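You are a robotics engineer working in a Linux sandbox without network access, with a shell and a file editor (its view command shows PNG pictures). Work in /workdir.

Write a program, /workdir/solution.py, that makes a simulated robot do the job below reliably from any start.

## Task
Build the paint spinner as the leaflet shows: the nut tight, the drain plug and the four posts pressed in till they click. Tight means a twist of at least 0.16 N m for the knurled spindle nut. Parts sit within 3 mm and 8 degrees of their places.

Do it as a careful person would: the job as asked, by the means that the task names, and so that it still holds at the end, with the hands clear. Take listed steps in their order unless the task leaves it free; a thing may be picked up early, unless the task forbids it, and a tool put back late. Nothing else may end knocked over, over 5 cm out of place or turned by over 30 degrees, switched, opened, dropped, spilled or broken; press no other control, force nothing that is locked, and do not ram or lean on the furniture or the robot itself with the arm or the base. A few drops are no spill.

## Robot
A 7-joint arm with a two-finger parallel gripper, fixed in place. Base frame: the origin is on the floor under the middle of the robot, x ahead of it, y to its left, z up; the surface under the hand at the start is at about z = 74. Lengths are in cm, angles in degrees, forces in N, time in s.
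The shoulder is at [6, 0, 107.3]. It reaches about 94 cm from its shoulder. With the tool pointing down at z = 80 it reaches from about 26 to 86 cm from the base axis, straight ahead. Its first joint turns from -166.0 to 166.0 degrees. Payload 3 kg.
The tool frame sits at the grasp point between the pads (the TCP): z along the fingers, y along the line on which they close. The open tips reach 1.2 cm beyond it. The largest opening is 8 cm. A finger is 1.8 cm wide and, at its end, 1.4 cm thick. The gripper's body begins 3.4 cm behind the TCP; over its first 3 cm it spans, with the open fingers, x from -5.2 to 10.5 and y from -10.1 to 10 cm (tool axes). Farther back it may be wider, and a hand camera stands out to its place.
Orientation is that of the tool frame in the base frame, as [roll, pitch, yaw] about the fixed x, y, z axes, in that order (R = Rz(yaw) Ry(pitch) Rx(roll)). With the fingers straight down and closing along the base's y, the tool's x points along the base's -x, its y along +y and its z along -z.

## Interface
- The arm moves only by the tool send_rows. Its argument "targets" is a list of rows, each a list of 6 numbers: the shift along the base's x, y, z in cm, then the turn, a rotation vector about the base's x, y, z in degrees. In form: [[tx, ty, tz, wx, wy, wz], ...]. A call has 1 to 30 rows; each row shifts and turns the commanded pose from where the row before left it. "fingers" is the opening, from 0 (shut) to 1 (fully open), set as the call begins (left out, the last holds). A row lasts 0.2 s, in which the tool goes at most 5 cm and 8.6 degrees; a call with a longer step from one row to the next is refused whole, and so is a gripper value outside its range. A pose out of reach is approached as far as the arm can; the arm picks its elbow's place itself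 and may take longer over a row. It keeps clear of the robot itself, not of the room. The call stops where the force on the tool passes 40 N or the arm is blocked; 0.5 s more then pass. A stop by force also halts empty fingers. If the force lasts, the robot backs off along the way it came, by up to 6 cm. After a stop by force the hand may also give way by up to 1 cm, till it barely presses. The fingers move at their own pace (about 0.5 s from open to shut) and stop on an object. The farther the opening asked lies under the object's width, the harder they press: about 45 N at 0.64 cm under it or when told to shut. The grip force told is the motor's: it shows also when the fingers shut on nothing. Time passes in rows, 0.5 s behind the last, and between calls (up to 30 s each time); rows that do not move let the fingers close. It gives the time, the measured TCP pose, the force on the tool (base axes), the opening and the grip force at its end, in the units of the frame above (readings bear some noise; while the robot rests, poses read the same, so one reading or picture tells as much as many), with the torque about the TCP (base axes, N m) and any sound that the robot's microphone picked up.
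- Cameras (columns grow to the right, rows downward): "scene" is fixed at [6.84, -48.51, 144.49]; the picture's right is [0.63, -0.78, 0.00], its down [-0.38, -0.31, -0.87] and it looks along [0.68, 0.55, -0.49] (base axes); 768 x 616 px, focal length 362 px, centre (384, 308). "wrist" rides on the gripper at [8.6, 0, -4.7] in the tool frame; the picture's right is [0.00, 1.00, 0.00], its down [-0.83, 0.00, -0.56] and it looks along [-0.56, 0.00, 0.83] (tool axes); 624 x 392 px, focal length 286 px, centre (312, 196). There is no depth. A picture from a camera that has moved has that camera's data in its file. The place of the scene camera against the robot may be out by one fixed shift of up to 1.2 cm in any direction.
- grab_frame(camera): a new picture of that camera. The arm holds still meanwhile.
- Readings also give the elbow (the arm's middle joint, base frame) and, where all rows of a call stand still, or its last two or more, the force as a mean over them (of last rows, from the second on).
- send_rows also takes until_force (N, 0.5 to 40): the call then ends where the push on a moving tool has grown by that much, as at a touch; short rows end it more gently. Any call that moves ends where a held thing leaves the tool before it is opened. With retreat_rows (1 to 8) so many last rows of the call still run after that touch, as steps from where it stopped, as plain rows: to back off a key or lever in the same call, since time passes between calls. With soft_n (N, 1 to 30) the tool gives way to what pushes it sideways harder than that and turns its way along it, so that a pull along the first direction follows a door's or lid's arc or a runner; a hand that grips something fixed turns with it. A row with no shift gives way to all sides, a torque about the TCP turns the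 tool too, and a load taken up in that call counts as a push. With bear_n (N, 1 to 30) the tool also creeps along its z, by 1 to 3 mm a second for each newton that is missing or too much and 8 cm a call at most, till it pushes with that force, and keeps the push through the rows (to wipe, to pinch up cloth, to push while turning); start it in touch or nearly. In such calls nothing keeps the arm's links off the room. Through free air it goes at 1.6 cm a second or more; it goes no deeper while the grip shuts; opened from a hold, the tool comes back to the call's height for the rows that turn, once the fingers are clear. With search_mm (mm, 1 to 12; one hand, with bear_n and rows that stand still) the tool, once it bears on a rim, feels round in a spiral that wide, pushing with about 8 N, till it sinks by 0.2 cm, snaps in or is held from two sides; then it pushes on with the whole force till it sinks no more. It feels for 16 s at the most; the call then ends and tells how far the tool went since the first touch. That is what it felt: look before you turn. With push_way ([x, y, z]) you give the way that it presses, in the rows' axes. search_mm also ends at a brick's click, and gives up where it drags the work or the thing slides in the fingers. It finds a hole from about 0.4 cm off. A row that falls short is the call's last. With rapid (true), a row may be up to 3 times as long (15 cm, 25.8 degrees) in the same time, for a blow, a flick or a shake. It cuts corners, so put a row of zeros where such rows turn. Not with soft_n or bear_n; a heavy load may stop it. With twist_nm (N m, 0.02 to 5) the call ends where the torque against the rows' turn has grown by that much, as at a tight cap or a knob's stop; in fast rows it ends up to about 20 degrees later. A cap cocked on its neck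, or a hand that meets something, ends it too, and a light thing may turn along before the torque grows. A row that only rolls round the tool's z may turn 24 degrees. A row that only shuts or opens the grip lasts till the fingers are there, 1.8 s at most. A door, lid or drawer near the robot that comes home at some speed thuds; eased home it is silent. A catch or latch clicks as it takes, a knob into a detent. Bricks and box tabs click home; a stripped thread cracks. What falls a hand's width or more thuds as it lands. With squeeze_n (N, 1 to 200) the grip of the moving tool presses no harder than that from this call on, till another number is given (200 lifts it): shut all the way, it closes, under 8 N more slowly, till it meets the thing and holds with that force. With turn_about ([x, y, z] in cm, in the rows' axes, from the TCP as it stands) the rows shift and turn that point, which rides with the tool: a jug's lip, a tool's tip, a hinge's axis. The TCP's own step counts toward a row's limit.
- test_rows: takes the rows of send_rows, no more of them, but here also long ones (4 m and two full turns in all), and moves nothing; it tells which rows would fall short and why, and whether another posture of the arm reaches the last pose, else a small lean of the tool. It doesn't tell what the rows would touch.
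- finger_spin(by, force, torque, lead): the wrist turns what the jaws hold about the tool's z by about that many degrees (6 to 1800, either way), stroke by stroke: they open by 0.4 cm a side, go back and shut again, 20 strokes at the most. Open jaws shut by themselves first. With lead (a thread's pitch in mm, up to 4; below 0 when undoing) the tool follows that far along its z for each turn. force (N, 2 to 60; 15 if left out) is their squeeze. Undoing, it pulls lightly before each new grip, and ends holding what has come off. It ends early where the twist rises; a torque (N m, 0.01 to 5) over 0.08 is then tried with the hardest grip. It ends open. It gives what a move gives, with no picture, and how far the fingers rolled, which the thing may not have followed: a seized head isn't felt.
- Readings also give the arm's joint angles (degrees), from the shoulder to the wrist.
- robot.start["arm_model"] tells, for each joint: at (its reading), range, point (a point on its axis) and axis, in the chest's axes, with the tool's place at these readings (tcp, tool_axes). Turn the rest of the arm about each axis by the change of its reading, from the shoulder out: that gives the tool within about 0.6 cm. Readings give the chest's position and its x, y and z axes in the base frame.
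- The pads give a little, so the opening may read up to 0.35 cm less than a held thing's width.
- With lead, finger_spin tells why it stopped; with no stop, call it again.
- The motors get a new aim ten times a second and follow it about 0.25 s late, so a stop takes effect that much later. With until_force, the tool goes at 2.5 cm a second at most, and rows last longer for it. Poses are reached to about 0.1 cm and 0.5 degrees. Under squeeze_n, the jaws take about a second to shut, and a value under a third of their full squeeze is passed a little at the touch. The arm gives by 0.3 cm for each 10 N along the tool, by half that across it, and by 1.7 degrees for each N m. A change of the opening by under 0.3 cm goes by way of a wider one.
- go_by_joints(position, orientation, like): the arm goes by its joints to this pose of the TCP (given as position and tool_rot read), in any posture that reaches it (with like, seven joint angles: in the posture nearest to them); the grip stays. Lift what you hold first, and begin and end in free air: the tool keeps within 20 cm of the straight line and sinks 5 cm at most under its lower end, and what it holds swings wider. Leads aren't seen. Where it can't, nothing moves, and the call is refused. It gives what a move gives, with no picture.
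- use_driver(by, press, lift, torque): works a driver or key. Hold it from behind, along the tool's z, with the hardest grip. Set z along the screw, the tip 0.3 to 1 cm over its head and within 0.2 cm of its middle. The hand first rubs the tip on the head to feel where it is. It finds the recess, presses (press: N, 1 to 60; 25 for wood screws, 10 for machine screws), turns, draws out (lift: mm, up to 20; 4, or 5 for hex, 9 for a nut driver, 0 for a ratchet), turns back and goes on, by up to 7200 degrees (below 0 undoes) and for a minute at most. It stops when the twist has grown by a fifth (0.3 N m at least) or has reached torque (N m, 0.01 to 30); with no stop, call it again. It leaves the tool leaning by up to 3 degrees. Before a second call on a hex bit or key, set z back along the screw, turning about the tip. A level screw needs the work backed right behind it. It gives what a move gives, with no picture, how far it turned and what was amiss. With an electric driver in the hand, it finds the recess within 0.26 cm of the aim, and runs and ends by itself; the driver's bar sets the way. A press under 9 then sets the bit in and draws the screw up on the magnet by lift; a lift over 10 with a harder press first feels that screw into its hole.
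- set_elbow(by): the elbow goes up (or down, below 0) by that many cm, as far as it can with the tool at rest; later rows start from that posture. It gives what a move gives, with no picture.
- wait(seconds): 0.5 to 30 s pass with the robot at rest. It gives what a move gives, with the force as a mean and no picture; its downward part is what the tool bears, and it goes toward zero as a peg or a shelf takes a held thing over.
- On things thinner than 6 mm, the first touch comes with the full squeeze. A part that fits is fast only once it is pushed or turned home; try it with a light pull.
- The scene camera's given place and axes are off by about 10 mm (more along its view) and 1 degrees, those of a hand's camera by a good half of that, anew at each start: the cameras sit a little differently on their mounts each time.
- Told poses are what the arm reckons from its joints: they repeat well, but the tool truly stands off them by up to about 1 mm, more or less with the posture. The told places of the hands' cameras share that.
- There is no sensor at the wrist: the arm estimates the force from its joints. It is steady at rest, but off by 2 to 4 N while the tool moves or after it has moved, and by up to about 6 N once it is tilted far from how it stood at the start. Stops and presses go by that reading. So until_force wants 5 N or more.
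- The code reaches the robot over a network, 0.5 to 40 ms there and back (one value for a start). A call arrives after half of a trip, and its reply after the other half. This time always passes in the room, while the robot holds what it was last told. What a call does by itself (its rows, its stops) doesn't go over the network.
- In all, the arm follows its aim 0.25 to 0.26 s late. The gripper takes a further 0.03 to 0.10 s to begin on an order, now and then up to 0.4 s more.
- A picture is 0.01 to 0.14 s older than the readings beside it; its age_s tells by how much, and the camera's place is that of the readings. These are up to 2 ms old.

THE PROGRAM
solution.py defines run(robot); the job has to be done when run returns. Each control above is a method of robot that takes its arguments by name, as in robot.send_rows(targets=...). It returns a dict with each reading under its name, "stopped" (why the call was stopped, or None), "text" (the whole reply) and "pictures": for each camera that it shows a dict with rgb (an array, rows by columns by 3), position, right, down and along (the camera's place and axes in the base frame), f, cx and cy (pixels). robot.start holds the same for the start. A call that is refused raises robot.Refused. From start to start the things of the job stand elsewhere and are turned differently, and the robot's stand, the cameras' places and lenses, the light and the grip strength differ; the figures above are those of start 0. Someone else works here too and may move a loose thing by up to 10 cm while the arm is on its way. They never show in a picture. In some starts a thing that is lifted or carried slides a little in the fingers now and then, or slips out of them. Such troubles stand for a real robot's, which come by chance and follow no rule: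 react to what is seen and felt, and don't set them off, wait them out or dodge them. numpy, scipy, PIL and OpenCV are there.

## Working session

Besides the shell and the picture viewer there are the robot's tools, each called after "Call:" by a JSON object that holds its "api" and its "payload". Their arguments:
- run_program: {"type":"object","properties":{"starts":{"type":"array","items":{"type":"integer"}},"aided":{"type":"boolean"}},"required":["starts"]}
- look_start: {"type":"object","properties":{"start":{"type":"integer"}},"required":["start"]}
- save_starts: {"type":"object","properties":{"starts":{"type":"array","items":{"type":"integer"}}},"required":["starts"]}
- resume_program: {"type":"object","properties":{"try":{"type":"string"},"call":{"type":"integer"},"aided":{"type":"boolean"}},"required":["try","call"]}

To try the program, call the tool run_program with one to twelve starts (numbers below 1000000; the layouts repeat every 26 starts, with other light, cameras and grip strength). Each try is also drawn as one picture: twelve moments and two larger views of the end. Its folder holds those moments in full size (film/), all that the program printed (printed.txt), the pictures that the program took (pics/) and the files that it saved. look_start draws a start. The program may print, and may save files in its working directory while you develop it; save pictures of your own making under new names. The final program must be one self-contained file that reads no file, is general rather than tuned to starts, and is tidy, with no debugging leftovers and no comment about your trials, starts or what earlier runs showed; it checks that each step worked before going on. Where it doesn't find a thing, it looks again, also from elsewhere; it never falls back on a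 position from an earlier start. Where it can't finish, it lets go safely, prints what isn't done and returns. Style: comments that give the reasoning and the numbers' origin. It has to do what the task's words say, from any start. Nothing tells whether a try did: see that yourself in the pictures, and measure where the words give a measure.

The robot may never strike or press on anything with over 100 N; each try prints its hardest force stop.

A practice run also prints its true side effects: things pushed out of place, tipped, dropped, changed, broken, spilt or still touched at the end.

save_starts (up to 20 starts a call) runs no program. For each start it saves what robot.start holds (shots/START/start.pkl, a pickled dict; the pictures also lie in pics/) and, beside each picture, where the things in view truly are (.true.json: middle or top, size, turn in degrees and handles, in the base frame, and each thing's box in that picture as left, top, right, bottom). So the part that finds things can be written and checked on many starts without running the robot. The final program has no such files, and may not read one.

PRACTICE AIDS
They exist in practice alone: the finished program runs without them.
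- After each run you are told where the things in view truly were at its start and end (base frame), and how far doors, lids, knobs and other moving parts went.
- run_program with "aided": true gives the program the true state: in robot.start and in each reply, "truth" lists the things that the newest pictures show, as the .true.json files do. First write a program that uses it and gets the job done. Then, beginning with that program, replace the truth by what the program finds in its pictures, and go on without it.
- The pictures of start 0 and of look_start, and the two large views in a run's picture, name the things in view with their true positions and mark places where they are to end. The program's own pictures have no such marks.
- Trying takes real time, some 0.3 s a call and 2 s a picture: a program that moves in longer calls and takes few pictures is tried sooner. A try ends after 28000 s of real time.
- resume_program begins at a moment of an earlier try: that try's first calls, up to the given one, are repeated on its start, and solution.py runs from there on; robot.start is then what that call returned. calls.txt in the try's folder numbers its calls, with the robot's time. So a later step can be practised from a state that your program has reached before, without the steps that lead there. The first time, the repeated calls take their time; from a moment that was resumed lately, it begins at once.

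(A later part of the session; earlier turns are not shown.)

```bash
cd /workdir && wc -l src/*.py && cat src/i_job.py
```

```text
   126 src/a_head.py
   169 src/b_shape.py
    98 src/c_parts.py
   276 src/d_fit.py
   164 src/e_find.py
   197 src/f_motion.py
   219 src/g_plan.py
   291 src/h_bench.py
   680 src/i_job.py
  2220 total
# ---------------------------------------------------------------- handling parts

RAKE_STROKE = 14  # more than the 10 cm by which someone may have moved a part


class Hands(Bench):
    """Picks parts up and puts them down."""

    def confirm(self, part):
        """A last look from just above the part: someone may have moved it or its neighbours."""
        known, view, seen, screens = len(self.loose), self.look(), copy.copy(part), self.others(part)
        # A part that was doubted, and then found again at the same place, is taken on trust.
        if colour_support(part, [view], screens)[1] > 0.6 and length(part.centre - self.doubted) > 0.2:
            fit([seen], [view], STANDING, (5, 3, 2), screens)
            if length(seen.centre - part.centre) > 0.3 or support(seen, [view], screens) < FOUND:
                self.doubted = part.centre
                self.lose(part)
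        if len(self.loose) < known:
            raise Setback(f"the {self.missing[-1].kind} has moved")

    def come_down(self, tool, opening):
        """Lowers the open fingers to the pose; the last stretch slowly, as the table may be near."""
        arm = self.arm
        arm.open(opening)
        self.check_move(arm.approach(tool.shifted(Z * 0.6), 0.5))
        arm.feel(tool, 0.12)
        self.check_move(arm.near(tool, 0.4, 2.5))

    def pick(self, part, how):
        arm = self.arm
        self.travel(how.tool.shifted(Z * 7))
        self.confirm(part)
        self.come_down(how.tool, how.opening)
        if is_flat_washer(part):
            # It is thinner than the arm is exact: feel for what it lies on, and stay just off that.
            untouched = arm.feel(how.tool.shifted(-Z * 0.7), 0.04, 5)
            arm.settle(how.tool.at_height(arm.pose.p[2] + 0.05 + 0.5 * untouched), (0.1, 0.1, 0.035))
        else:
            arm.settle(how.tool)
        arm.shut()
        if abs(how.grip.R[2, 1]) > 0.25 and abs(arm.opening / part.shape.height - 1) < 0.25:
            self.hold_by_faces(part)
        elif max(how.width - 0.5, 0.1) < arm.opening < how.width + 0.4:
            self.held, self.grip, self.held_width = part, how.grip, arm.opening
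        else:
            arm.open(how.opening)
            self.lose(part)
            raise Setback(f"the fingers missed the {part.kind}")
        self.check_move(arm.feel(arm.aim.shifted(Z * 2), 0.3, 15))

    def release(self):
        self.arm.open(self.held_width + PLAY)
        self.held = None

    def descend(self):
        """Brings the held part to just over a free spot. Returns the tool's pose that would set it down."""
        arm, part = self.arm, self.held
        for again in range(4):
            spot = self.free_spot(part)
            target = best_target(self.grip, self.held_width, resting(part.kind, spot, self.grip), self.obstacles())[1]
            if target:
                tool = target @ self.grip
                self.travel(tool.shifted(Z * 6))
                if arm.approach(tool.shifted(Z), 0.4) or arm.near(tool, 1.5, 2.5):
                    return tool
                if again:
                    # Touching early here too, the part must hang lower than it did. A loose grip lets it yield.
                    arm.follow([arm.aim, tool], 0.15, fingers=0.0, squeeze_n=5, until_force=12)
                    return arm.aim
            self.shunned.append(spot)
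        raise Setback(f"there is no place to set the {part.kind} down")

    def set_down(self):
        """Puts the held part on the table."""
        arm, part, tool = self.arm, self.held, self.descend()
        if not arm.feel(tool.shifted(-Z * 0.05), 0.08):
            arm.follow([arm.aim.shifted(Z * 0.12)])  # or the fingertips might scrape as they open
        self.check_hold()
        if part.is_on_edge and "arm" in part.kind:
            self.lay_flat()
        elif part.is_on_edge:
            # Rubbed along the table in a loose grip, its rim comes to stand flat.
            rub = [arm.aim.shifted(-Z * 0.6 - part.pose.axis * LEVEL * way) for way in (0, 1.5)]
            arm.follow([arm.aim, *rub, rub[1].shifted(Z * 0.15)], 0.15, fingers=0.0, squeeze_n=5)
        self.release()
        arm.follow([arm.aim.shifted(-3 * arm.aim.axis)], 1)  # out from under whatever leans on a finger
        self.inspect(part)

    def lay_flat(self):
        """Lowers an arm that stands on its far end, and lets it swivel between the pads meanwhile."""
        arm, part = self.arm, self.held
        side = X * np.sign(self.grip.p[0])
        pads, end = self.grip.into(side * ARM_HOLE + Z * HOLDS[part.kind].point), part.pose.out(-side * ARM_END)
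        fall, rise = turn_of(swing(part.pose.axis, Z)), turn_of(swing(arm.aim.axis, -Z))
        way = [Pose(end + turn(fall * share) @ (arm.aim.out(pads) - end) + Z * 0.5 * share,
                    turn(rise * share) @ arm.aim.R) @ Pose(-pads) for share in np.linspace(0, 1, 28)]
        arm.follow(way, fingers=0.0, squeeze_n=5)
        part.put(end + turn(fall) @ (part.centre - end), turn(fall) @ part.pose.R)

    def put_aside(self, part):
        """Gives, for a grip, the targets on a free spot of the table."""
        return functools.partial(resting, part.kind, self.free_spot(part))

    def strokes(self, part):
        """Yields a cost, a tool pose and a way for each stroke that would slide the part somewhere.

        The shut fingers push it from behind, or draw it along under their tips, pressed 0.25 cm (8 N).
        """
        skin = part.pose.out(part.shape.skin)
        ways = np.vstack([ring(3.5, 12), ring(6, 36), ring(13, 36)]) @ turn(-Z * part.pose.yaw)
        low, top = np.percentile(skin[:, 2], (0, 100))
        clearances = np.minimum(self.clearance(part, skin + 0.8 * ways[:, None]), 2.5).mean(1)
        for way, clearance in zip(ways, clearances):
            swept, frame = skin + np.linspace(0, way, 14)[:, None], upright(part.centre * LEVEL, heading(way))
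            if any(other.shape.gap(other.pose.into(swept)).min() < -0.3 for other in self.others(part)):
                continue
            back, front = np.percentile(frame.into(skin)[:, 0], (0, 100))
            touches = [(abs(y) + 0.1 * (z - low), (back - 2.2, y, z))
                       for y in (0, 0.9, -0.9) for z in (low + 0.3, top - 0.5) if top - low > 0.7]
            touches += [(0.5, (x, 0, top - 0.25)) for x in (0, 0.6 * front) if part.is_level]
            for (cost, tip), yaw, lean in itertools.product(touches, range(0, 360, 90), range(-45, 16, 15)):
                tool = frame @ Pose(tip, hand_turn(yaw, lean)) @ Pose([-0.9 * np.sign(lean), 0, -TIP])
                yield cost + abs(lean) / 60 + length(way) / 10 - 3 * clearance, tool, way

    def nudge(self, part):
        """Slides the part off what it leans on, or out of a corner. Tells whether there was room to."""
        obstacles, targets_for, best = self.obstacles(part), self.put_aside(part), (np.inf, None, None)

        @functools.cache
        def is_dead_end(*way):
            return not plan(Thing(part.kind, part.pose.shifted(0.8 * np.array(way))), targets_for, obstacles).tool

        for cost, tool, way in sorted(self.strokes(part), key=first):
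            effort = 0
            for shift in np.linspace(0, way, 9):
                if cost + effort < best[0]:
                    effort = max(effort, obstacles.cost(tool.shifted(shift), 0, 0))
            if cost + effort < best[0]:
                effort += 5 * is_dead_end(*way)
            best = min(best, (cost + effort, tool, way), key=first)
        _, tool, way = best
        if tool:
            self.shunned.append(part.centre + way)  # so that a second stroke would take another way
            self.travel(tool.shifted(Z * 6))
            self.come_down(tool, 0)
            self.arm.follow([tool, tool.shifted(way)], 0.3, until_force=20)
            self.find_again(part)
        return bool(tool)

    def rake_strokes(self, part):
        """Yields a cost and a pose for each way in which an arm can slant down to the table behind the part."""
        for aside, slant in itertools.product((0, 15, -15, 30, -30), (35, 25, 18)):
            frame = upright(np.where(Z > 0, TABLE, part.centre), bearing_of(part.centre) + aside)
            room = self.clearance(part, frame.out(-np.outer(range(3, RAKE_STROKE), X))).min(initial=4)
            x, _, z = frame.into(part.pose.out(part.shape.skin)).T
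            end = Pose(X * (max(x + z / np.tan(np.radians(slant))) + 0.7), turn(Y * slant))
            for pose in alike("red arm", frame @ end @ Pose(-X * ARM_END)):
                yield 8 - room - slant / 10 + abs(aside) / 20, pose

    def rake(self, part):
        """Draws a part from beyond reach with the end of a loose arm. Tells whether there was a way to."""
        strokes = list(self.rake_strokes(part))
        # The hand has to lean so far that the pads cover only a third as much of the arm as usual.
        plans = [(plan(bar, lambda _: strokes, self.obstacles(bar), cover=1 / 3), bar)
                 for bar in without(self.loose, part) if "arm" in bar.kind]
        how, bar = min(plans, key=lambda option: option[0].cost, default=(NO_PLAN, None))
        if how.tool:
            target = best_target(how.grip, how.width, strokes, self.obstacles(bar))[1]
            tool, way = target @ how.grip, RAKE_STROKE * unit((target.p - part.centre) * LEVEL)
            self.pick(bar, how)
            self.travel(tool.shifted(Z * 6))
            self.check_move(self.arm.approach(tool, 0.3))
            self.arm.feel(tool.shifted(way), 0.3, 12)
            part.pose = part.pose.shifted(way)
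            self.set_down()
            self.find_again(part)
        return bool(how.tool)

    def hindrance(self, part, neighbours):
        """The neighbour that is most in the way, if the part could be taken but for its neighbours."""
        how = plan(part, self.put_aside(part), self.obstacles(part, *neighbours))

        def room(other):
            obstacle = Obstacles([other], self.arm.lens)
            return -np.inf if obstacle.covers(part) else obstacle.room(how.tool, how.opening, how.width)

        return how.tool and min(neighbours, key=room, default=None)

    def shift(self, part, waiting=()):
        """Moves a part to where it is easy to take, or else whatever loose part is in its way."""
        # A leaning washer is apt to twist out of the fingers.
        if part.kind == "washer" and not part.is_level and self.nudge(part):
            return
        how = plan(part, self.put_aside(part), self.obstacles(part))
        if how.tool:
            self.pick(part, how)
            self.set_down()
            return
        gaps = {other: Obstacles([other], self.arm.lens).gap(part.shape, part.pose)
                for other in without(self.loose, part, *waiting) if len(waiting) < 2}
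        neighbours = [other for other in sorted(gaps, key=gaps.get) if gaps[other] < 8]
        neighbour = self.hindrance(part, neighbours)
        if not neighbour:
            if self.nudge(part) or range_of(part.centre) > EASY_RANGE and self.rake(part):
                return
            if not neighbours or gaps[neighbours[0]] > 4:
                raise Setback(f"the fingers can't get at the {part.kind}")
        self.shift(neighbour or neighbours[0], (*waiting, part))

    def fetch(self, part, targets):
        """Takes the part in a grip that will bring it to one of the targets, and returns that one."""
        def targets_for(grip):
            # Only a part held squarely, by a hand that leans under 70 degrees, is placed exactly enough.
            return [(0, pose) for pose in targets if abs(grip.R[2, 1]) < 0.05 and pose.R[2] @ grip.axis < -0.35]

        for _ in range(4):
            how = plan(part, targets_for, self.obstacles(part))
            if how.tool:
                target = best_target(how.grip, how.width, targets_for(how.grip), self.obstacles(part))[1]
                self.pick(part, how)
                return target
            self.shunned.append(part.centre)
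            self.shift(part)
        raise Setback(f"no grip brings the {part.kind} to its place")

    def see_in_hand(self):
        """Corrects the grip by how far the held part has slid or swung between the pads."""
        view, part, tool = self.look(), self.held, self.arm.pose
        self.check_hold()
        seen, unmoved = copy.copy(part), copy.copy(part)
        if part.kind == "bowl":
            # Held by its rim, it always swings by a few degrees, which moves its middle by half a cm.
            fit([seen], [view], (0.3, 0.05, 0.3, 2, 5, 4), (20, 12, 8, 5, 3, 2), pivot=tool)
            moved = edge_support(seen, [view], []) > FOUND
        else:
            slide(seen, [view], square(1.3, 0.05) @ tool.R[:, [0, 2, 1]].T, self.built)
            fit([seen], [view], (0.3, 0.1, 0.3, 1, 10, 1), (6, 4, 3, 2), self.built, pivot=tool)
            fit([unmoved], [view], (0.1, 0.1, 0.1, 1, 3, 1), (4, 3, 2), self.built, pivot=tool)
            # One picture tells the place to 0.3 cm, so only a clear slide counts.
            moved = (length((seen.centre - part.centre) * LEVEL) > 0.4 and
                     support(seen, [view], self.built) > max(FOUND, support(unmoved, [view], self.built) + 0.2))
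        if moved:
            self.grip = part.pose.shifted((seen.pose.p - part.pose.p) * LEVEL).inverse() @ tool


# ---------------------------------------------------------------- building

class Seat(collections.namedtuple("Seat", "height ledge")):
    """A part's underside over the table: at its place, and on the last ledge that it can catch on."""

    @property
    def leeway(self):
        """How high a seated part may look: halfway to the ledge, as pictures tell heights to 0.35 cm."""
        return np.clip((self.ledge - self.height) / 2, 0.45, 1)


SPINDLE_TOP, SHOULDER_TOP, HUB_TOP, COLLAR_TOP = SHAPES["foot"].height, 13.4, 13.13, 6.0
SEATS = {
    "bowl": Seat(2.0, COLLAR_TOP),
    "sleeve": Seat(6.2, SHOULDER_TOP),
    "bearing": Seat(7.7, SHOULDER_TOP),
    "shield": Seat(8.7, SHOULDER_TOP),
    "hub": Seat(10.0, SHOULDER_TOP),
    "red arm": Seat(11.6, HUB_TOP),
    "yellow arm": Seat(12.4, HUB_TOP),
    "washer": Seat(13.2, SPINDLE_TOP - 0.6),  # held so lightly that it tips that far on the top
    "nut": Seat(14.3, SPINDLE_TOP),  # where the thread begins
}
NUT_HOME = 13.5   # the tight nut's underside, on the washer
PITCH = 1.25      # mm, an M8 thread's
TIGHT = 0.16      # N m, as the task says
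ORDER = ("bowl", "plug", "sleeve", "bearing", "shield", "hub", "red arm", "yellow arm", "washer", "nut",
         "red post", "red post", "yellow post", "yellow post")
# Where to try when a part catches: a sunflower's spiral, as dense as the nut's play of 0.1 cm needs.
ASIDES = [toward(137.5 * k) * 0.09 * np.sqrt(k + 1) for k in range(1, 28)]
< truncated lines 286-389 >
...or:
            top = rotor[:3][-1]
            angle = max(range(-90, 90, 2), key=lambda angle: support(turned(top, angle), views, []) - abs(angle) / 2000)
            if abs(angle) > 6:  # the hub's small square tells it no better than that
                for thing in rotor:
                    thing.pose = turned(thing, angle).pose
        fit(rotor[1:3], views, (0.1, 0.1, 0, 0, 0, 10), (20, 10, 5, 3, 2), self.others())
        for arm in rotor[1:3]:
            follow_riders(arm, views)

    def follow_spinner(self, views):
        """Lays what is built on the pictures anew, as the foot may have been nudged."""
        stack = [copy.copy(thing) for thing in self.built if thing.kind not in (*PEGS, "bowl")]
        fit(stack, views, (0.3, 0.3, 0, 0, 0, 3), (8, 5, 3, 2), stack + self.fitted("bowl"), pivot=self.foot.pose)
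        nudge = stack[0].pose.p - self.foot.pose.p
        if length(nudge) > 0.17:  # two pictures tell it to about 0.1 cm
            self.shift_spinner(nudge)
        self.follow_rotor(views)

    def sits(self, part):
        """Looks whether the part sits at its seat, and counts it as built if so."""
        kind, seat = part.kind, self.seat(part.kind)
        self.place(part, seat)
        views, screens = self.views_of(part.centre, 17 + part.shape.ball, TWO_SIDES), self.others(part)
        if kind not in PEGS:
            slide(part, views, np.outer(np.arange(-0.2, SPINDLE_TOP - SEATS[kind].height + 0.2, 0.05), Z), screens)
        fit([part], views, (0.3, 0.3, 0.2, 0, 0, 10), (5, 3, 2), screens)
        # A post hardly shows against its arm, but the click has told that it is home.
        clicked = kind in PEGS and self.arm.clicked
        # The empty seats of the grey rings score up to 0.55, the rings on them 0.8 and more.
        if not clicked and support(part, views, screens) < (0.66 if kind in ("bearing", "washer") else GLIMPSED):
            self.lose(part)
            return False
        seated = clicked if kind in PEGS else part.pose.p[2] < seat.p[2] + SEATS[kind].leeway
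        if kind != "bowl":
            part.pose = Pose(seat.p if seated else [*seat.p[:2], part.pose.p[2]], part.pose.R)
        if seated:
            self.loose.remove(part)
            self.built.append(part)
            self.arm.clicked = False
            self.follow_spinner(views)
        return seated

    def from_spindle(self, part):
        return length((part.centre - self.foot.pose.p) * LEVEL)

    def locate(self, part):
        if part in self.missing and self.vain_searches > 1 and self.stands():  # it may have rolled under the bowl
            self.move_foot(max(self.stands(), key=lambda spot: length(spot - self.foot.pose.p)))
        self.inspect(part)

    def mount(self, part, again):
        if again and part.kind == "plug" and not self.arm.clicked:
            self.find_drain()
        if again and length((part.centre - self.seat(part.kind).p) * LEVEL) < 3 and self.sits(part):
            return
        if again or part in self.missing or part.pose.tilt > 3:
            self.locate(part)
        over_floor = part.lowest - TABLE - SEATS["bowl"].height
        if self.fitted("red arm") and self.from_spindle(part) < BOWL_WALL and 0 < over_floor < 2:
            self.stranded = part
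            return
        if again and self.from_spindle(part) < 24 and over_floor < 0:
            if not plan(part, self.put_aside(part), self.obstacles(part)).tool:
                self.bring_out(part)
        self.put_in(part)
        if not self.sits(part):
            raise Setback(f"the {part.kind} does not sit at its place")

    def move_foot(self, spot, within=1.0):
        """Drags the foot, with all that is on it, to the spot by the end of its spindle."""
        arm, foot, lag = self.arm, self.foot, 0.4  # it slides at 5 to 12 N, under which the arm gives
        for _ in range(4):
            way = spot - foot.pose.p
            if length(way) < within:
                return
            tool = Pose(foot.pose.p + Z * (SPINDLE_TOP - 0.1), hand_turn(bearing_of(spot)))
            self.travel(tool.shifted(Z * 4))
            self.come_down(tool, 4.5)
            self.nut_is_tight = False  # if it is on, it is what the fingers hold
            arm.shut()
            arm.follow([tool.shifted(way + lag * unit(way)), tool.shifted(way)], 0.25, until_force=25)
            arm.open(4.5)
            self.shift_spinner((arm.pose.p - tool.p) * LEVEL)
            self.measure_spinner()
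            lag = np.clip(lag + 0.7 * (spot - foot.pose.p) @ unit(way), 0, 0.8)
        if length(spot - foot.pose.p) > 1:
            raise Setback("the foot has not come along")

    def stands(self):
        """The spots near its home to which the spinner can be dragged."""
        surroundings, foot = self.obstacles(*self.built), self.foot
        return [spot for spot in self.home + np.vstack([ring(4, 6), ring(8, 10)]) if range_of(spot) < 76 and all(
            surroundings.gap(thing.shape, thing.pose.shifted((spot - foot.pose.p) * share)) > 0.3
            for thing in self.built[:2] for share in (0.5, 1))]

    def bring_out(self, part):
        """Shifts a part. If the spinner keeps the hand from it, the spinner steps aside first."""
        targets_for = self.put_aside(part)

        def cost(spot):
            moved = [Thing(thing.kind, thing.pose.shifted(spot - self.foot.pose.p)) for thing in self.built]
            return plan(part, targets_for, Obstacles(self.fixtures + moved, self.arm.lens)).cost

        if cost(self.foot.pose.p) == np.inf:
            # Where no spot will do, the farthest still makes room for a nudge.
            spots = sorted(self.stands(), key=lambda spot: -length(spot - part.centre))
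            self.move_foot(min(spots, key=cost, default=self.home))
        self.shift(part)

    def rake(self, part):
        if self.fitted("yellow arm"):
            self.stranded = part
            raise Setback(f"the {part.kind} is beyond reach")
        return super().rake(part)

    def retrieve(self, part):
        """Gets a stranded part back. The arms come off for that: they bar the bowl, and serve as rakes."""
        while self.fitted("red arm"):
            top = self.built[-1]
            if top.kind == "nut":
                self.loosen()
            (self.arm_for(top.kind).riders if top.kind in PEGS else self.loose).append(self.built.pop())
        for other in sorted(self.loose + self.missing, key=lambda other: -other.centre[2]):
            if other is part or self.from_spindle(other) < BOWL_WALL:
                if other is part or other in self.missing:
                    self.locate(other)
                self.shift(other)
        self.stranded = None

    def make_room(self, again):
        """Moves those parts away that the growing spinner would cover or put out of reach."""
        home = self.home
        for part in list(self.missing):
            if part in self.missing:
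                self.seek(part)
        bowl, red, yellow = (Thing(kind, upright(home + Z * SEATS[kind].height, self.back + yaw))
                             for kind, yaw in (("bowl", 0), ("red arm", 90), ("yellow arm", 0)))
        posts = [Thing("red post", socket) for socket in sockets(red) + sockets(yellow)]
        now, soon, last = (Obstacles([*self.fixtures, Thing("foot", Pose(home)), *more], self.arm.lens)
                           for more in ([], [bowl], [bowl, red, yellow, *posts]))

        def is_crowded(part):
            then = last if ORDER.index(part.kind) > ORDER.index("red arm") else soon
            harder = plan(part, self.put_aside(part), then).cost - 2
            return harder > 0 and harder >= plan(part, self.put_aside(part), now).cost

        for part in sorted(self.loose, key=lambda part: range_of(part.centre)):
            for _ in range(3):
                if part.kind == "bowl" or part not in self.loose or not is_crowded(part):
                    break
                if again:
                    self.inspect(part)
                self.bring_out(part)

    def find_drain(self):
        bowl = self.fitted("bowl")[0]
        views = self.views_of(bowl.centre, 24, ((-70, -25), (0, -25), (70, -25)))
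        self.drain = Thing("drain", Pose([*bowl.pose.p[:2], TABLE + SEATS["bowl"].height]))
        slide(self.drain, views, np.vstack([ring(DRAIN_HOLE + off, 500) for off in (-0.12, 0, 0.12)]), [])
        fit([self.drain], views, STANDING, (4, 3, 2), self.others())
        if support(self.drain, views, [self.foot]) < GLIMPSED:
            raise Setback("the bowl's drain is not to be seen")

    def turn_bowl(self):
        """Turns the bowl on its collar till the drain is in front, where the leaflet has it."""
        arm, middle = self.arm, self.seat("bowl").p
        for _ in range(4):
            self.find_drain()
            amiss = wrap(self.back + 180 - heading(self.drain.pose.p - middle))
            if abs(amiss) < 5:
                self.bowl_is_turned = True
                return
            strokes = int(abs(amiss) / 120) + 1
            angles = bearing_of(middle) + 180 + np.linspace(-0.5, 0.5, 25) * amiss / strokes
            way = [Pose(middle + toward(a) * BOWL_WALL + Z * HOLDS["bowl"].point, hand_turn(a - 90)) for a in angles]
            for _ in range(strokes):
                self.travel(way[0].shifted(Z * 5))
                self.come_down(way[0], 2)
                arm.shut()
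                arm.follow(way[1:], until_force=15)
                arm.open(2)
        raise Setback("the bowl does not turn")

    def twist(self):
        """Turns the nut a little. Returns the twist that it bore: what the wrist loses on letting go.

        That reading is noisy, so it counts no higher than the wrist's springing back bears out.
        """
        arm = self.arm
        arm.shut()
        arm.follow([Pose(arm.aim.p, turn(-Z * angle) @ arm.aim.R) for angle in (2, 4, 6)])
        torque, yaw = arm.reply["torque"][2], arm.pose.yaw
        arm.open(arm.opening + PLAY)
        return min(torque - arm.reply["torque"][2], wrap(yaw - arm.pose.yaw) / WRIST_GIVE)

    def spin_nut(self, angle, torque):
        """Turns the nut. The hand drifts off the axis meanwhile, so two turns at a time are enough."""
        # At this height the pads cover the nut over its whole run, and keep off the washer.
        tool = Pose(self.foot.pose.p + Z * (NUT_HOME + 1.65), hand_turn(bearing_of(self.foot.pose.p) + 45))
        if length(tool.p - self.arm.pose.p) > 1:
            self.travel(tool.shifted(Z * 4))
        self.come_down(tool, 2 * SHAPES["nut"].radius + 1.5 * PLAY)
        self.arm.settle(tool)
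        self.arm.spin(angle, torque, float(np.copysign(PITCH, angle)))
        return tool

    def loosen(self):
        """Runs the nut up till it sits loose on the thread's end."""
        arm, nut, self.nut_is_tight = self.arm, self.fitted("nut")[0], False
        for _ in range(6):
            tool = self.spin_nut(-720, 5 * TIGHT)
            if arm.opening < 2 * nut.shape.radius + 0.2:  # the fingers keep hold of what has come off
                arm.feel(arm.aim.at_height(tool.p[2]), 0.1)
                arm.open(arm.opening + PLAY)
                nut.pose = self.seat("nut")
                return
        raise Setback("the nut does not come off")

    def tighten(self):
        """Runs the nut down, and measures both its twist and its height."""
        arm, nut, home = self.arm, self.fitted("nut")[0], self.foot.pose.p + Z * NUT_HOME
        for turns in range(2, 13, 2):
            self.spin_nut(720, 1.5 * TIGHT)
            # The pads slide before the thread could strip, and often before the full twist is on.
            if (arm.stopped or turns > 6) and max(self.twist() for _ in range(5)) > 1.25 * TIGHT:
                break
        else:
            raise Setback("the nut does not get tight")
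        nut.pose = Pose(home)
        views, seen = self.views_of(nut.centre, 20, TWO_SIDES), copy.copy(nut)
        self.follow_spinner(views)
        slide(seen, views, np.outer(np.arange(-0.2, 1.2, 0.05), Z), self.others(nut))
        if seen.pose.p[2] > home[2] + 0.4:
            raise Setback("the nut is tight without being down on the washer")
        self.nut_is_tight = True
        for thing in list(self.built):
            self.built, thing.riders = self.built + thing.riders, []

    def insist(self, step, *arguments):
        """Takes a step, and after a setback frees the hand and takes it again. Tells whether it worked."""
        for again in range(ATTEMPTS):
            try:
                if self.held:
                    self.set_down()
                step(*arguments, again)
                return True
            except (Setback, self.arm.robot.Refused) as setback:
                print(f"Setback: {setback}.")
            except (ValueError, IndexError) as error:  # a picture with nothing in it to measure
                print(f"Setback: the pictures make no sense ({error}).")
        return False

    def advance(self, again):
        """Takes the first of the leaflet's steps that is still to do."""
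        if again:
            self.measure_spinner()
        if self.stranded:
            self.retrieve(self.stranded)
        elif self.fitted("bowl") and not self.bowl_is_turned:
            self.turn_bowl()
        elif self.fitted("nut") and not self.nut_is_tight:
            self.tighten()
        else:
            parts = [part for part in self.missing + self.loose if part.kind == ORDER[len(self.built) - 1]]
            self.mount(min(parts, key=self.from_spindle), again)

    def build(self):
        """Goes through the leaflet till the end, or till a step can't be taken."""
        if not self.insist(self.survey):
            return
        self.home, stuck = self.foot.pose.p, False
        self.insist(self.make_room)
        for _ in range(3 * len(ORDER)):
            if length(self.foot.pose.p - self.home) > 1:
                self.insist(lambda _: self.move_foot(self.home, 0.3))
            if stuck or not self.undone():
                return
            stuck = not self.insist(self.advance)

    def step_back(self, _):
        bearing = bearing_of(self.arm.aim.p)
        self.travel(Pose(around(bearing, 45, TABLE + 28), hand_turn(bearing)))

    def withdraw(self):
        """Takes the hand away. A part that no free spot would take is lowered on what is under it."""
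        if not self.insist(self.step_back) and self.held:
            self.arm.approach(self.arm.aim.shifted(Z * (TABLE - self.held.lowest)), 0.3)
            self.release()
            self.insist(self.step_back)

    def undone(self):
        parts = [f"{kind} not in place" for kind in ORDER[len(self.built[1:]):]]
        return parts + ["nut not tight"] * (not self.nut_is_tight)


def run(robot):
    builder = Builder(robot)
    builder.build()
    builder.withdraw()
    undone = builder.undone()
    print(f"Not done: {', '.join(undone)}." if undone else "The paint spinner is built.")
```

```bash
cd /workdir && sed -n 280,392p src/i_job.py; tail -30 solution.py
```

```text
    """Takes the leaflet's steps, and sees that each has worked."""

    def __init__(self, robot):
        super().__init__(robot)
        self.home = self.drain = self.stranded = None
        self.bowl_is_turned = self.nut_is_tight = False

    def arm_for(self, kind):
        return self.fitted(kind.replace("post", "arm"))[0]

    def seat(self, kind):
        """Where the next part of this kind belongs. As in the leaflet, the yellow arm points back."""
        if kind == "plug":
            return Pose(self.drain.pose.p + Z * (BOWL_FLOOR - PEGS[kind]))
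        if kind in PEGS:
            holes = [socket.p for socket in sockets(self.arm_for(kind))
                     if all(length(socket.p - post.pose.p) > ARM_HOLE for post in self.fitted(kind))]
            # The hole that is farther back comes first, so that the hand needn't reach over a post.
            return Pose(max(holes, key=lambda hole: hole @ toward(self.back + 45)))
        yaw = self.back
        if kind == "red arm":
            yaw += 90 + wrap(self.fitted("hub")[0].pose.yaw - self.back, 90)
        elif kind == "yellow arm":
            yaw = self.fitted("red arm")[0].pose.yaw + 90
        return upright(self.foot.pose.p + Z * SEATS[kind].height, yaw)

    def lower(self, tool, slack):
        """Lowers the held part to the tool pose, or to within the slack of it, feeling for the way on."""
        arm, goal = self.arm, tool
        for aside in ASIDES:
            arrived = arm.feel(goal, 0.2)
            self.check_hold()
            height = arm.pose.p[2] - goal.p[2]
            if arrived or height < slack:
                return
            goal = tool.shifted(aside * (2 if self.held.kind == "bowl" else 1))
            lifted = goal.shifted(Z * (height + 0.3))
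            if arm.feel(lifted, 0.2):
                arm.settle(lifted, 0.1)
        raise Setback(f"the {self.held.kind} does not go down")

    def click_in(self):
        """Presses the held pin home. It clicks at about 9 N; much more would only bend the arms."""
        for force in (14, 20):
            self.arm.press(force, 4)
            if self.arm.clicked:
                return
        raise Setback(f"the {self.held.kind} does not click")

    def put_in(self, part):
        """Fetches the part, brings it down on its seat and lets it go."""
        arm, kind, seat = self.arm, part.kind, self.seat(part.kind)
        mouth = seat.p[2] + PEGS[kind] if kind in PEGS else TABLE + SPINDLE_TOP
        # The spindle's end stops the palm, so a ring can only be started on it and slides the rest.
        started = seat.p[2] if kind in PEGS or kind == "bowl" else max(mouth - 2.2, seat.p[2] + 0.7)
        target = self.fetch(part, alike(kind, seat.at_height(started)))
        underside = target.p[2] - Thing(kind, target).lowest  # not 0 for a part that goes on upside down

        def tool_at(z):
            return target.at_height(z + underside) @ self.grip

        self.travel(tool_at(mouth + 2))
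        if kind not in ("plug", "washer"):  # too little of those shows between the fingers
            self.see_in_hand()
        if arm.approach(tool_at(mouth + 0.6), 0.3):
            arm.settle(tool_at(mouth + 0.6))
        self.check_hold()
        if kind in PEGS:
            self.click_in()
        else:
            obstacles = self.obstacles()
            depth = next((z for z in np.arange(seat.p[2], started, 0.1)
                          if obstacles.room(tool_at(z), self.held_width + PLAY, self.held_width) > 0.25), started)
            self.lower(tool_at(depth), TABLE + SEATS[kind].ledge - 0.3 - depth)
        self.release()

    def shift_spinner(self, way):
        for thing in filter(None, [*self.built, self.drain]):
            thing.pose = thing.pose.shifted(way)

    def measure_spinner(self):
        """Finds the spinner anew after a drag or a setback, which may have shifted it."""
        if not self.fitted("bowl"):
            self.measure_foot(self.foot)
            return
        views, bowl = self.views_of(self.foot.pose.p + Z * 12, 22, THREE_SIDES), self.fitted("bowl")[0]
        seen = copy.copy(bowl)
        slide(seen, views, square(3, 0.13), self.others(bowl))
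        if length(seen.centre - bowl.centre) > 0.5:  # more than the play on its collar and the rim's width
            self.shift_spinner(seen.centre - bowl.centre)
        self.follow_spinner(views)

    def follow_rotor(self, views):
        """The hub spins freely with all that is on it, so it is tried at every angle."""
        rotor, axle = self.built[ORDER.index("hub") + 1:], self.foot.pose.p

        def turned(thing, angle):
            return Thing(thing.kind, upright(axle, angle) @ Pose(-axle) @ thing.pose)

        if rotor:
            top = rotor[:3][-1]
            angle = max(range(-90, 90, 2), key=lambda angle: support(turned(top, angle), views, []) - abs(angle) / 2000)
            if abs(angle) > 6:  # the hub's small square tells it no better than that
                for thing in rotor:
                    thing.pose = turned(thing, angle).pose
        fit(rotor[1:3], views, (0.1, 0.1, 0, 0, 0, 10), (20, 10, 5, 3, 2), self.others())
        for arm in rotor[1:3]:
            follow_riders(arm, views)

    def follow_spinner(self, views):
        """Lays what is built on the pictures anew, as the foot may have been nudged."""
        stack = [copy.copy(thing) for thing in self.built if thing.kind not in (*PEGS, "bowl")]
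        fit(stack, views, (0.3, 0.3, 0, 0, 0, 3), (8, 5, 3, 2), stack + self.fitted("bowl"), pivot=self.foot.pose)
_wrap(Bench,'survey',_surveyed)
_init=Bench.__init__
def _init2(self,robot): _S['job']=self; _init(self,robot)
Bench.__init__=_init2
_run=run
def run(robot):
    try: _run(_Spy(robot))
    except Exception: _log('!!! CRASH',traceback.format_exc())
    finally:
        pickle.dump(_rec,open('rec.pkl','wb')); pickle.dump(_S['job'].table,open('table.pkl','wb'))
        _log('END clock',_S['clock'],'cpu %.0f'%(time.process_time()-_S['t0']),'pictures',len(_rec))

import base64,zlib
def _build(self):
    r=pickle.loads(zlib.decompress(base64.b64decode(b'eJzt131wVNUZBvANCQlVtKUoU2pGyNQqji2l1RYsmL2KqBiDBlSkgrhJbtjFTTbsbiCAonYggN0pU7wUZTp+gGBVqqMiWge5ylBKRdBO60grWnS0tsUSsOooo9i7m91kI7C7wXPvc87J8/sDONwk+97nebMft5WsePgbvpRbrGGJoiar+uOiREk8MCNmTXP+o9/skDknNj3SYCVKYqF4zEr0bYy0NMWtRFmgfnagqc60Ev3GNEbqW8JmpWUmSsJmk/NFg5paGpvnDp9eF4mawxtbwvFQIBoNzLUS/adHzbpIUywebamLW3c6Py71lc6Pa6rv+JI7rSrfImtsUa212JpoDasqqipdZAVPSvStj89tNpPf0qdhlLV0ScfV4kTRGGvChAmXf+FI/VHli1u1S8eOWFo9f/6Aczbbf5pafMVNyx/x15/67u8/2vZb/+8Wt14/8pa99k9HRZacUn2//da+cWW/mrfZbznf5tx4yLk358aDJyRKY3WBcCDqPGJwkPOY53U9ZvDbRz7i2JIFZyyrtNqcrwhWBM8YW3LHzHXZx5+VrzRSRzNRFmk2m0JNM6xLjSEfbVk2ddjHzuNGImEr2D/49eTNBwdkbr3YOQxeOvZbz5y+aF/N9onGx8OmLtty6oXG2c5fHz1znZEc+ijfVVXclvq+y/Yu31G+Y9B++9PJMx/ev/1Vf2LI1pZfnBXwm2brbzY75ytWfW/mlkH7/c/954npP78yam9fM+vHjXeF7dGjV78YcP5u+8vM6D+/aLeTj9PmNN0Qao23RM2O3SgLm4GGsBnPMfcZ701be+Ybk40R49/69+g944y1dy/6254nr8k799Z6a/ngx//hr6jfcPjBKdvtqrL1B+qH7rO3nfZA61PnbvSPrmoddjDU7r+8YtfjL2/8gx3/QdG6ZQ/t879+/6DPrp27yP/AwMf9DafuTZW62FndaKDuphxjfv7uqornptQYkT8Oqtg0f4SR+n24bWLeMacNjY4//EW7v7zv6aXfPHi135d2WsfZzlz35XSga0wzlivN/uPXrm7tc5Ux9MSVT53/5/KCxxzYMHLD2c/W+X995pR9nzptZh44ffZnrhc2ZnDqsSec+sGb5a1bJhofVvo3Dd6ImjDRtzYcyVn4nk/evuaJ8hrj9L9Ht/mLv/N8oXNm5mkzu8+TPtuZ64XNaTqDtoTCqSecRElDJJKr/JVTfzT43coa48PqBa+9NN8oONoTDzbfndzBi57dsLCtfWLnaOmznbleYLQltZE5uZ6p7lu941ClUWO8f/v1A4uXGMbFN76w7d6iSXnHXPevKcsPOWO0X3f7rdaa2s5x9nec7cz1QsdsDrfMyDFmn7IJsYbXqo17N4aGxx4wjJ0vOT7Ln+Zth552nvHb/Rdv3flY+ae+znHSZztzvcAxS2Nh05xt9qD21KD9r8476PLSgZ8kN7HPNbtGzFvbtanps31n+nqBg5bVmoFo8jWrh5OG80/6yi8/qEg2u3LeXy/ZdWPXpOmznblecKTBkBmu7+mg6/MPOiJx7fxkZIcfeXb2k+H6zoHSZztzvcBBi4MttT39ffflf+k8f26/k9452O4/a9fuk8Nfe7TzqTR99o9KXy+0+KhZPzQQbcwx6dLE8yfPu6DGeHrtjtA9txpGQ0r+STe/V3nWLesfsx/eVn7BlQe6nvTTZ7+dvn6sGT9Pvvly8k5PesJcMxyOzMkz7LDVu4sWO89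PJVPenjjSGXbV3Un5h93SMNY30hmyrX7t7He2PtYZ38KOs525XmCspXMCsaAZ7emWvpR/0PP2Ll6S3MIFi0be9fnkri1Nn+3M9QIHLW5q6fGr0t78U2YeJd8UBU7ZL7mlzZGc755evPTRFQeG1BjfnzLpwkMLLjZSeYbzjzo52phaswGbLpo1+if9OkdKn+3M9cJGnVlR5PMde8j9b577emBSjfHG+/edc+9/RxU8pP/BVw8nh1jX/r/1r4wb0DlM+mxnrhc2pPPGJByJxMzUG5MT079XeeLdMP3mNVctHGfcMP69fW2XjDZSP7CA9yeXzVycmuy1d1or3p4xsHPC3R1nO3O9wHgrc8Zr7d4z6w7/JGPnmpdPe2Fzel3v83pdnY+AjaFYLPlyOs15qxJMvlxNSJTMiIaacwT85Z/2fGo3Sgqd3b5u5z03nHLmrE2Z70+fxxQ4e+YzYElt6rNURepD8ag8H4r7GUPGnPvdh16wUx99E33jgdrwUd7tVI8rqj6pT1vqg3btD7M/3N98tA/3F92+qk/uaYmIiIiIiIiIiIiIiIiIiIiIiIiIiIiIiIiIiIiIiIiIiIiIiIiIiIiIiIiIiIiIiIiIiIiIiIiIiIiIiIiIiIiIiIiIiIiIiIiIiIiIiIiIiIiIiIiIiIiIiIiIiIiIiIiIiIiIiIiIiIiIiIiIXFakEXSWqkP3JzV0OR5Dx60HdItioFPUBbpHIdAhagNdpAjoDLWBLlIEdIbaQBcpAjpDbaCLFAGdoT7QTQqAjlAf6CYFQEeoD3STAqAj1Ae6SQHQEeoD3aQA6Aj1gW5SAHSE+kA3KQA6Qn2gmxQAHaE+0E0KgI5QH+gmBUBHqA90kwKgI9QHukkB0BHqA92kAOgI9YFuUgB0hPpANykAOkJ9oJsUAB2hPtBNCoCOUB/oJgVAR6gPdJMCoCPUB7pJAdAR6gPdpADoCPWBblIAdIT6QDcpADpCfaCbFAAdoTbQRYqAzlAb6CJFQGeoDXSRIqAz1AW6RyHQIeoC3aMQ6BB1ge5RCHSImkDXKAY6RU2gaxQDnaIm0DWKgU5RD+gWBUHHqAd0i4KgY9QCukRR0DlqAV2iKOgcdYDuUBh0kDpAdygMOkgdoDsUBh2kBtAVioNOUgPoCsVBJ6k+dIMCoaNUH7pBgdBRKg9doEjoLJWHLlAkdJbKQxcoEjpL1aH7EwodpurQ/QmFDlNx6PrEQqepOHR9YqHTVBu6PcHQcaoN3Z5g6DiVhi5PNHSeSkOXJxo6T5WhuxMOHajK0N0Jhw5UYejqxEMnqjB0deKhE1UXujkXoCNVF7o5F6AjVRa6ODegM1UWujg3oDNVFbo3V6BDVRS6NnegU1UUujZ3oFNVE7o1l6BjVRO6NZegY1USujS3oHNVEro0t6BzVRG6M9egg1UQujL3oJNVELoy96CTVQ+6MReho1UPujEXoaNVDrowF6GjVQ66MDehs1UOujA3obNVDbovV6HDVQy6Lneh01UMui53odNVC7otl6HjVQq6LLeh81UKuiy3ofNVCbor16EDVgi6KvehE1YIuir3oRNWB7opD6AjVga6KC+gM1YGuigvoDNWBbonT6BDVgS6Jm+gU1YDuiWPoGNWA7olj6BjVgK6JK+gc1YBuiPPoINWALoi76CTVgC6Iu+gk5YfuiEPoaOWHrogL6Gzlh26H0+hw5Yduh9PocOWHLoeb6HTlhu6HY+h45YauhyvofOWGbobz6EDlxi6Gu+hE5cYuhrvoROXF7oZAHTk0kIXg4DOXFboXiDQoUsKXQsGOnU5oVsBQccuJXQpKOjcZYTuBAYdvITQleCgk5cQuhIcdPLyQTcChI5eOuhCkNDZywbdBxQ6fMmg68BCpy8XdBtg6Pilgi4DDZ2/TNBdwKELkAi6Cjx0A/JANyEBdAXSQBchA3QHskD3IAV0CZJA1yAHdAtSQJcgC3QPnjvKLaM7kAagDphj3DI0f6kgSgHIccuo5CUEqcZTeW4ZkLm0MAV5pIB79jRs2aF6cluB9+xVzGqAteWeHtyzBwGrBNeZG3p2z+4mqyBkdUL1/J5dy1RZ0AIFOb6bdiFM1YF7/KqO/6bFxqgHdJvH76vdtLAAdYKu9Lh85ZsWkZyG0L32FDovraHL7QF0VPpDN1wYdEq9BLrmvNAB9SbornNBZ9ProAs/BnQsvRO69SOhE+nF0NV3gw6jt0P3n4HOgXzSLAM6BkpCb0EaOgZKQm9BGjoGSkJvQQY6B/JxGSgLegky0DmQj8tAWdBLkIHOgXzyLAO3QQLoHeiEDoK4DJQFvQOd0EEQl4GyoHegCzoJ4jJQF/QKdEEnQVwG6oJegS7oJEiiZeA2wKE3IAs6CkJvQBZ0FITegCzoKAi9AVnQURB6A7K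goyD0BmRDZ9HroRcgGzoLQm9AFnQUhN6ALOgoCL0BWdBREHoDsqGz6PXQC5ANnUWvh16AbOgsej30AmRDZ9HroRcgGzqLXg+9AN2gwyCJFgIdBKWg16ADOgXKQG9CEZdBLlwG6obbQN1wGagbLgJ1xz2g7rgH9CVcAzoC+yYiIiIiIiIiIiIiksSK0vQ/rLhV2zL8/yzybl4=')))
    self.arm.lens.set(r['lens']); self.arm.lens.table_tint=r['tint']; self.table=r['table']; self.back=r['back']
    for k in ('fixtures','built','loose','missing'): setattr(self,k,[Thing(a,Pose(p,R)) for a,p,R in r[k]])
    self.foot=self.built[0]
    def P(kind): return next(p for p in self.missing+self.loose if p.kind==kind)
    self.home=self.foot.pose.p; self.bowl_is_turned=len(self.built)>2; self.nut_is_tight=len(self.built)>10
    def go(n,again=1):
        for k in range(n):
            if length(self.foot.pose.p - self.home) > 1: self.insist(lambda _: self.move_foot(self.home))
            if not self.undone() or not self.insist(lambda a: self.advance(a+(again and not k))): return
    def drop(kind,r,az,h=17,lean=0):
        part=P(kind); self.pick(part,plan(part,self.put_aside(part),self.obstacles(part)))
        p=self.home+toward(self.back+az)*r+Z*h
        self.travel(Pose(p,turn(Y*lean)@self.arm.aim.R)); self.arm.open(8); self.held=None; self.lose(part); _log('!!! DROPPED',kind,p)
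    exec('drop("yellow post",8.5,225,17); go(9)',dict(globals(),self=self,P=P,go=go,drop=drop))
Builder.build=_build
```

Call:
{"api": "resume_program", "payload": {"try": "runs/056_start154", "call": 502, "aided": true}}

```text
start 154: the program ran to its end; ended at 3697 s after 1355 calls; force stops 0; side effects: none; picture: runs/057_start154/film.png
truly, at the start (base frame, cm): splash bowl middle [56.4, 59.6, 76.5], turned 120.0 degrees; spacer sleeve middle [82.2, -10.3, 74.7], turned 91.0 degrees; ball bearing middle [44.8, 0.2, 74.5], turned -149.0 degrees; paint shield middle [53.8, -10.8, 74.6], turned 157.0 degrees; spinner hub middle [71.9, -3.2, 75.6], turned -103.0 degrees; wide washer middle [74.4, -12.2, 74.1], turned -109.0 degrees; red spinner arm middle [69.2, 10.1, 75.8], turned 3.0 degrees; yellow spinner arm middle [69.5, 4.0, 75.8], turned -8.0 degrees; drain plug middle [53.4, 10.6, 75.3], turned -143.0 degrees; red canvas post middle [46.8, 27.0, 76.0], turned 128.0 degrees; red canvas post middle [52.4, 26.9, 76.0], turned -16.0 degrees; yellow canvas post middle [43.1, 27.3, 75.6], turned -83.0 degrees; yellow canvas post middle [81.3, 11.8, 75.6], turned 67.0 degrees; knurled spindle nut middle [82.7, -2.2, 74.7], turned -53.0 degrees
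truly, at the end (base frame, cm): splash bowl middle [69.0, 32.9, 78.5], turned -91.0 degrees; spacer sleeve middle [68.9, 33.0, 80.9], turned 153.0 degrees; paint shield middle [69.0, 33.0, 83.3], turned -163.0 degrees; spinner hub middle [69.0, 33.0, 85.6], turned -179.0 degrees; wide washer middle [49.7, 49.7, 74.1], turned 145.0 degrees; red spinner arm middle [68.9, 33.0, 86.0], turned 91.0 degrees; yellow spinner arm middle [69.0, 33.0, 86.8], turned 178.0 degrees; drain plug middle [59.6, 33.0, 77.3], turned -142.0 degrees; red canvas post middle [69.1, 25.0, 87.7], turned 145.0 degrees; red canvas post middle [68.8, 41.0, 87.7], turned 12.0 degrees; yellow canvas post middle [63.2, 26.7, 78.0], turned -81.0 degrees; yellow canvas post middle [77.0, 32.7, 88.1], turned 61.0 degrees; knurled spindle nut middle [43.8, 37.7, 74.7], turned 73.0 degrees; cast spinner foot middle [69.0, 33.0, 81.4], turned -88.0 degrees
```

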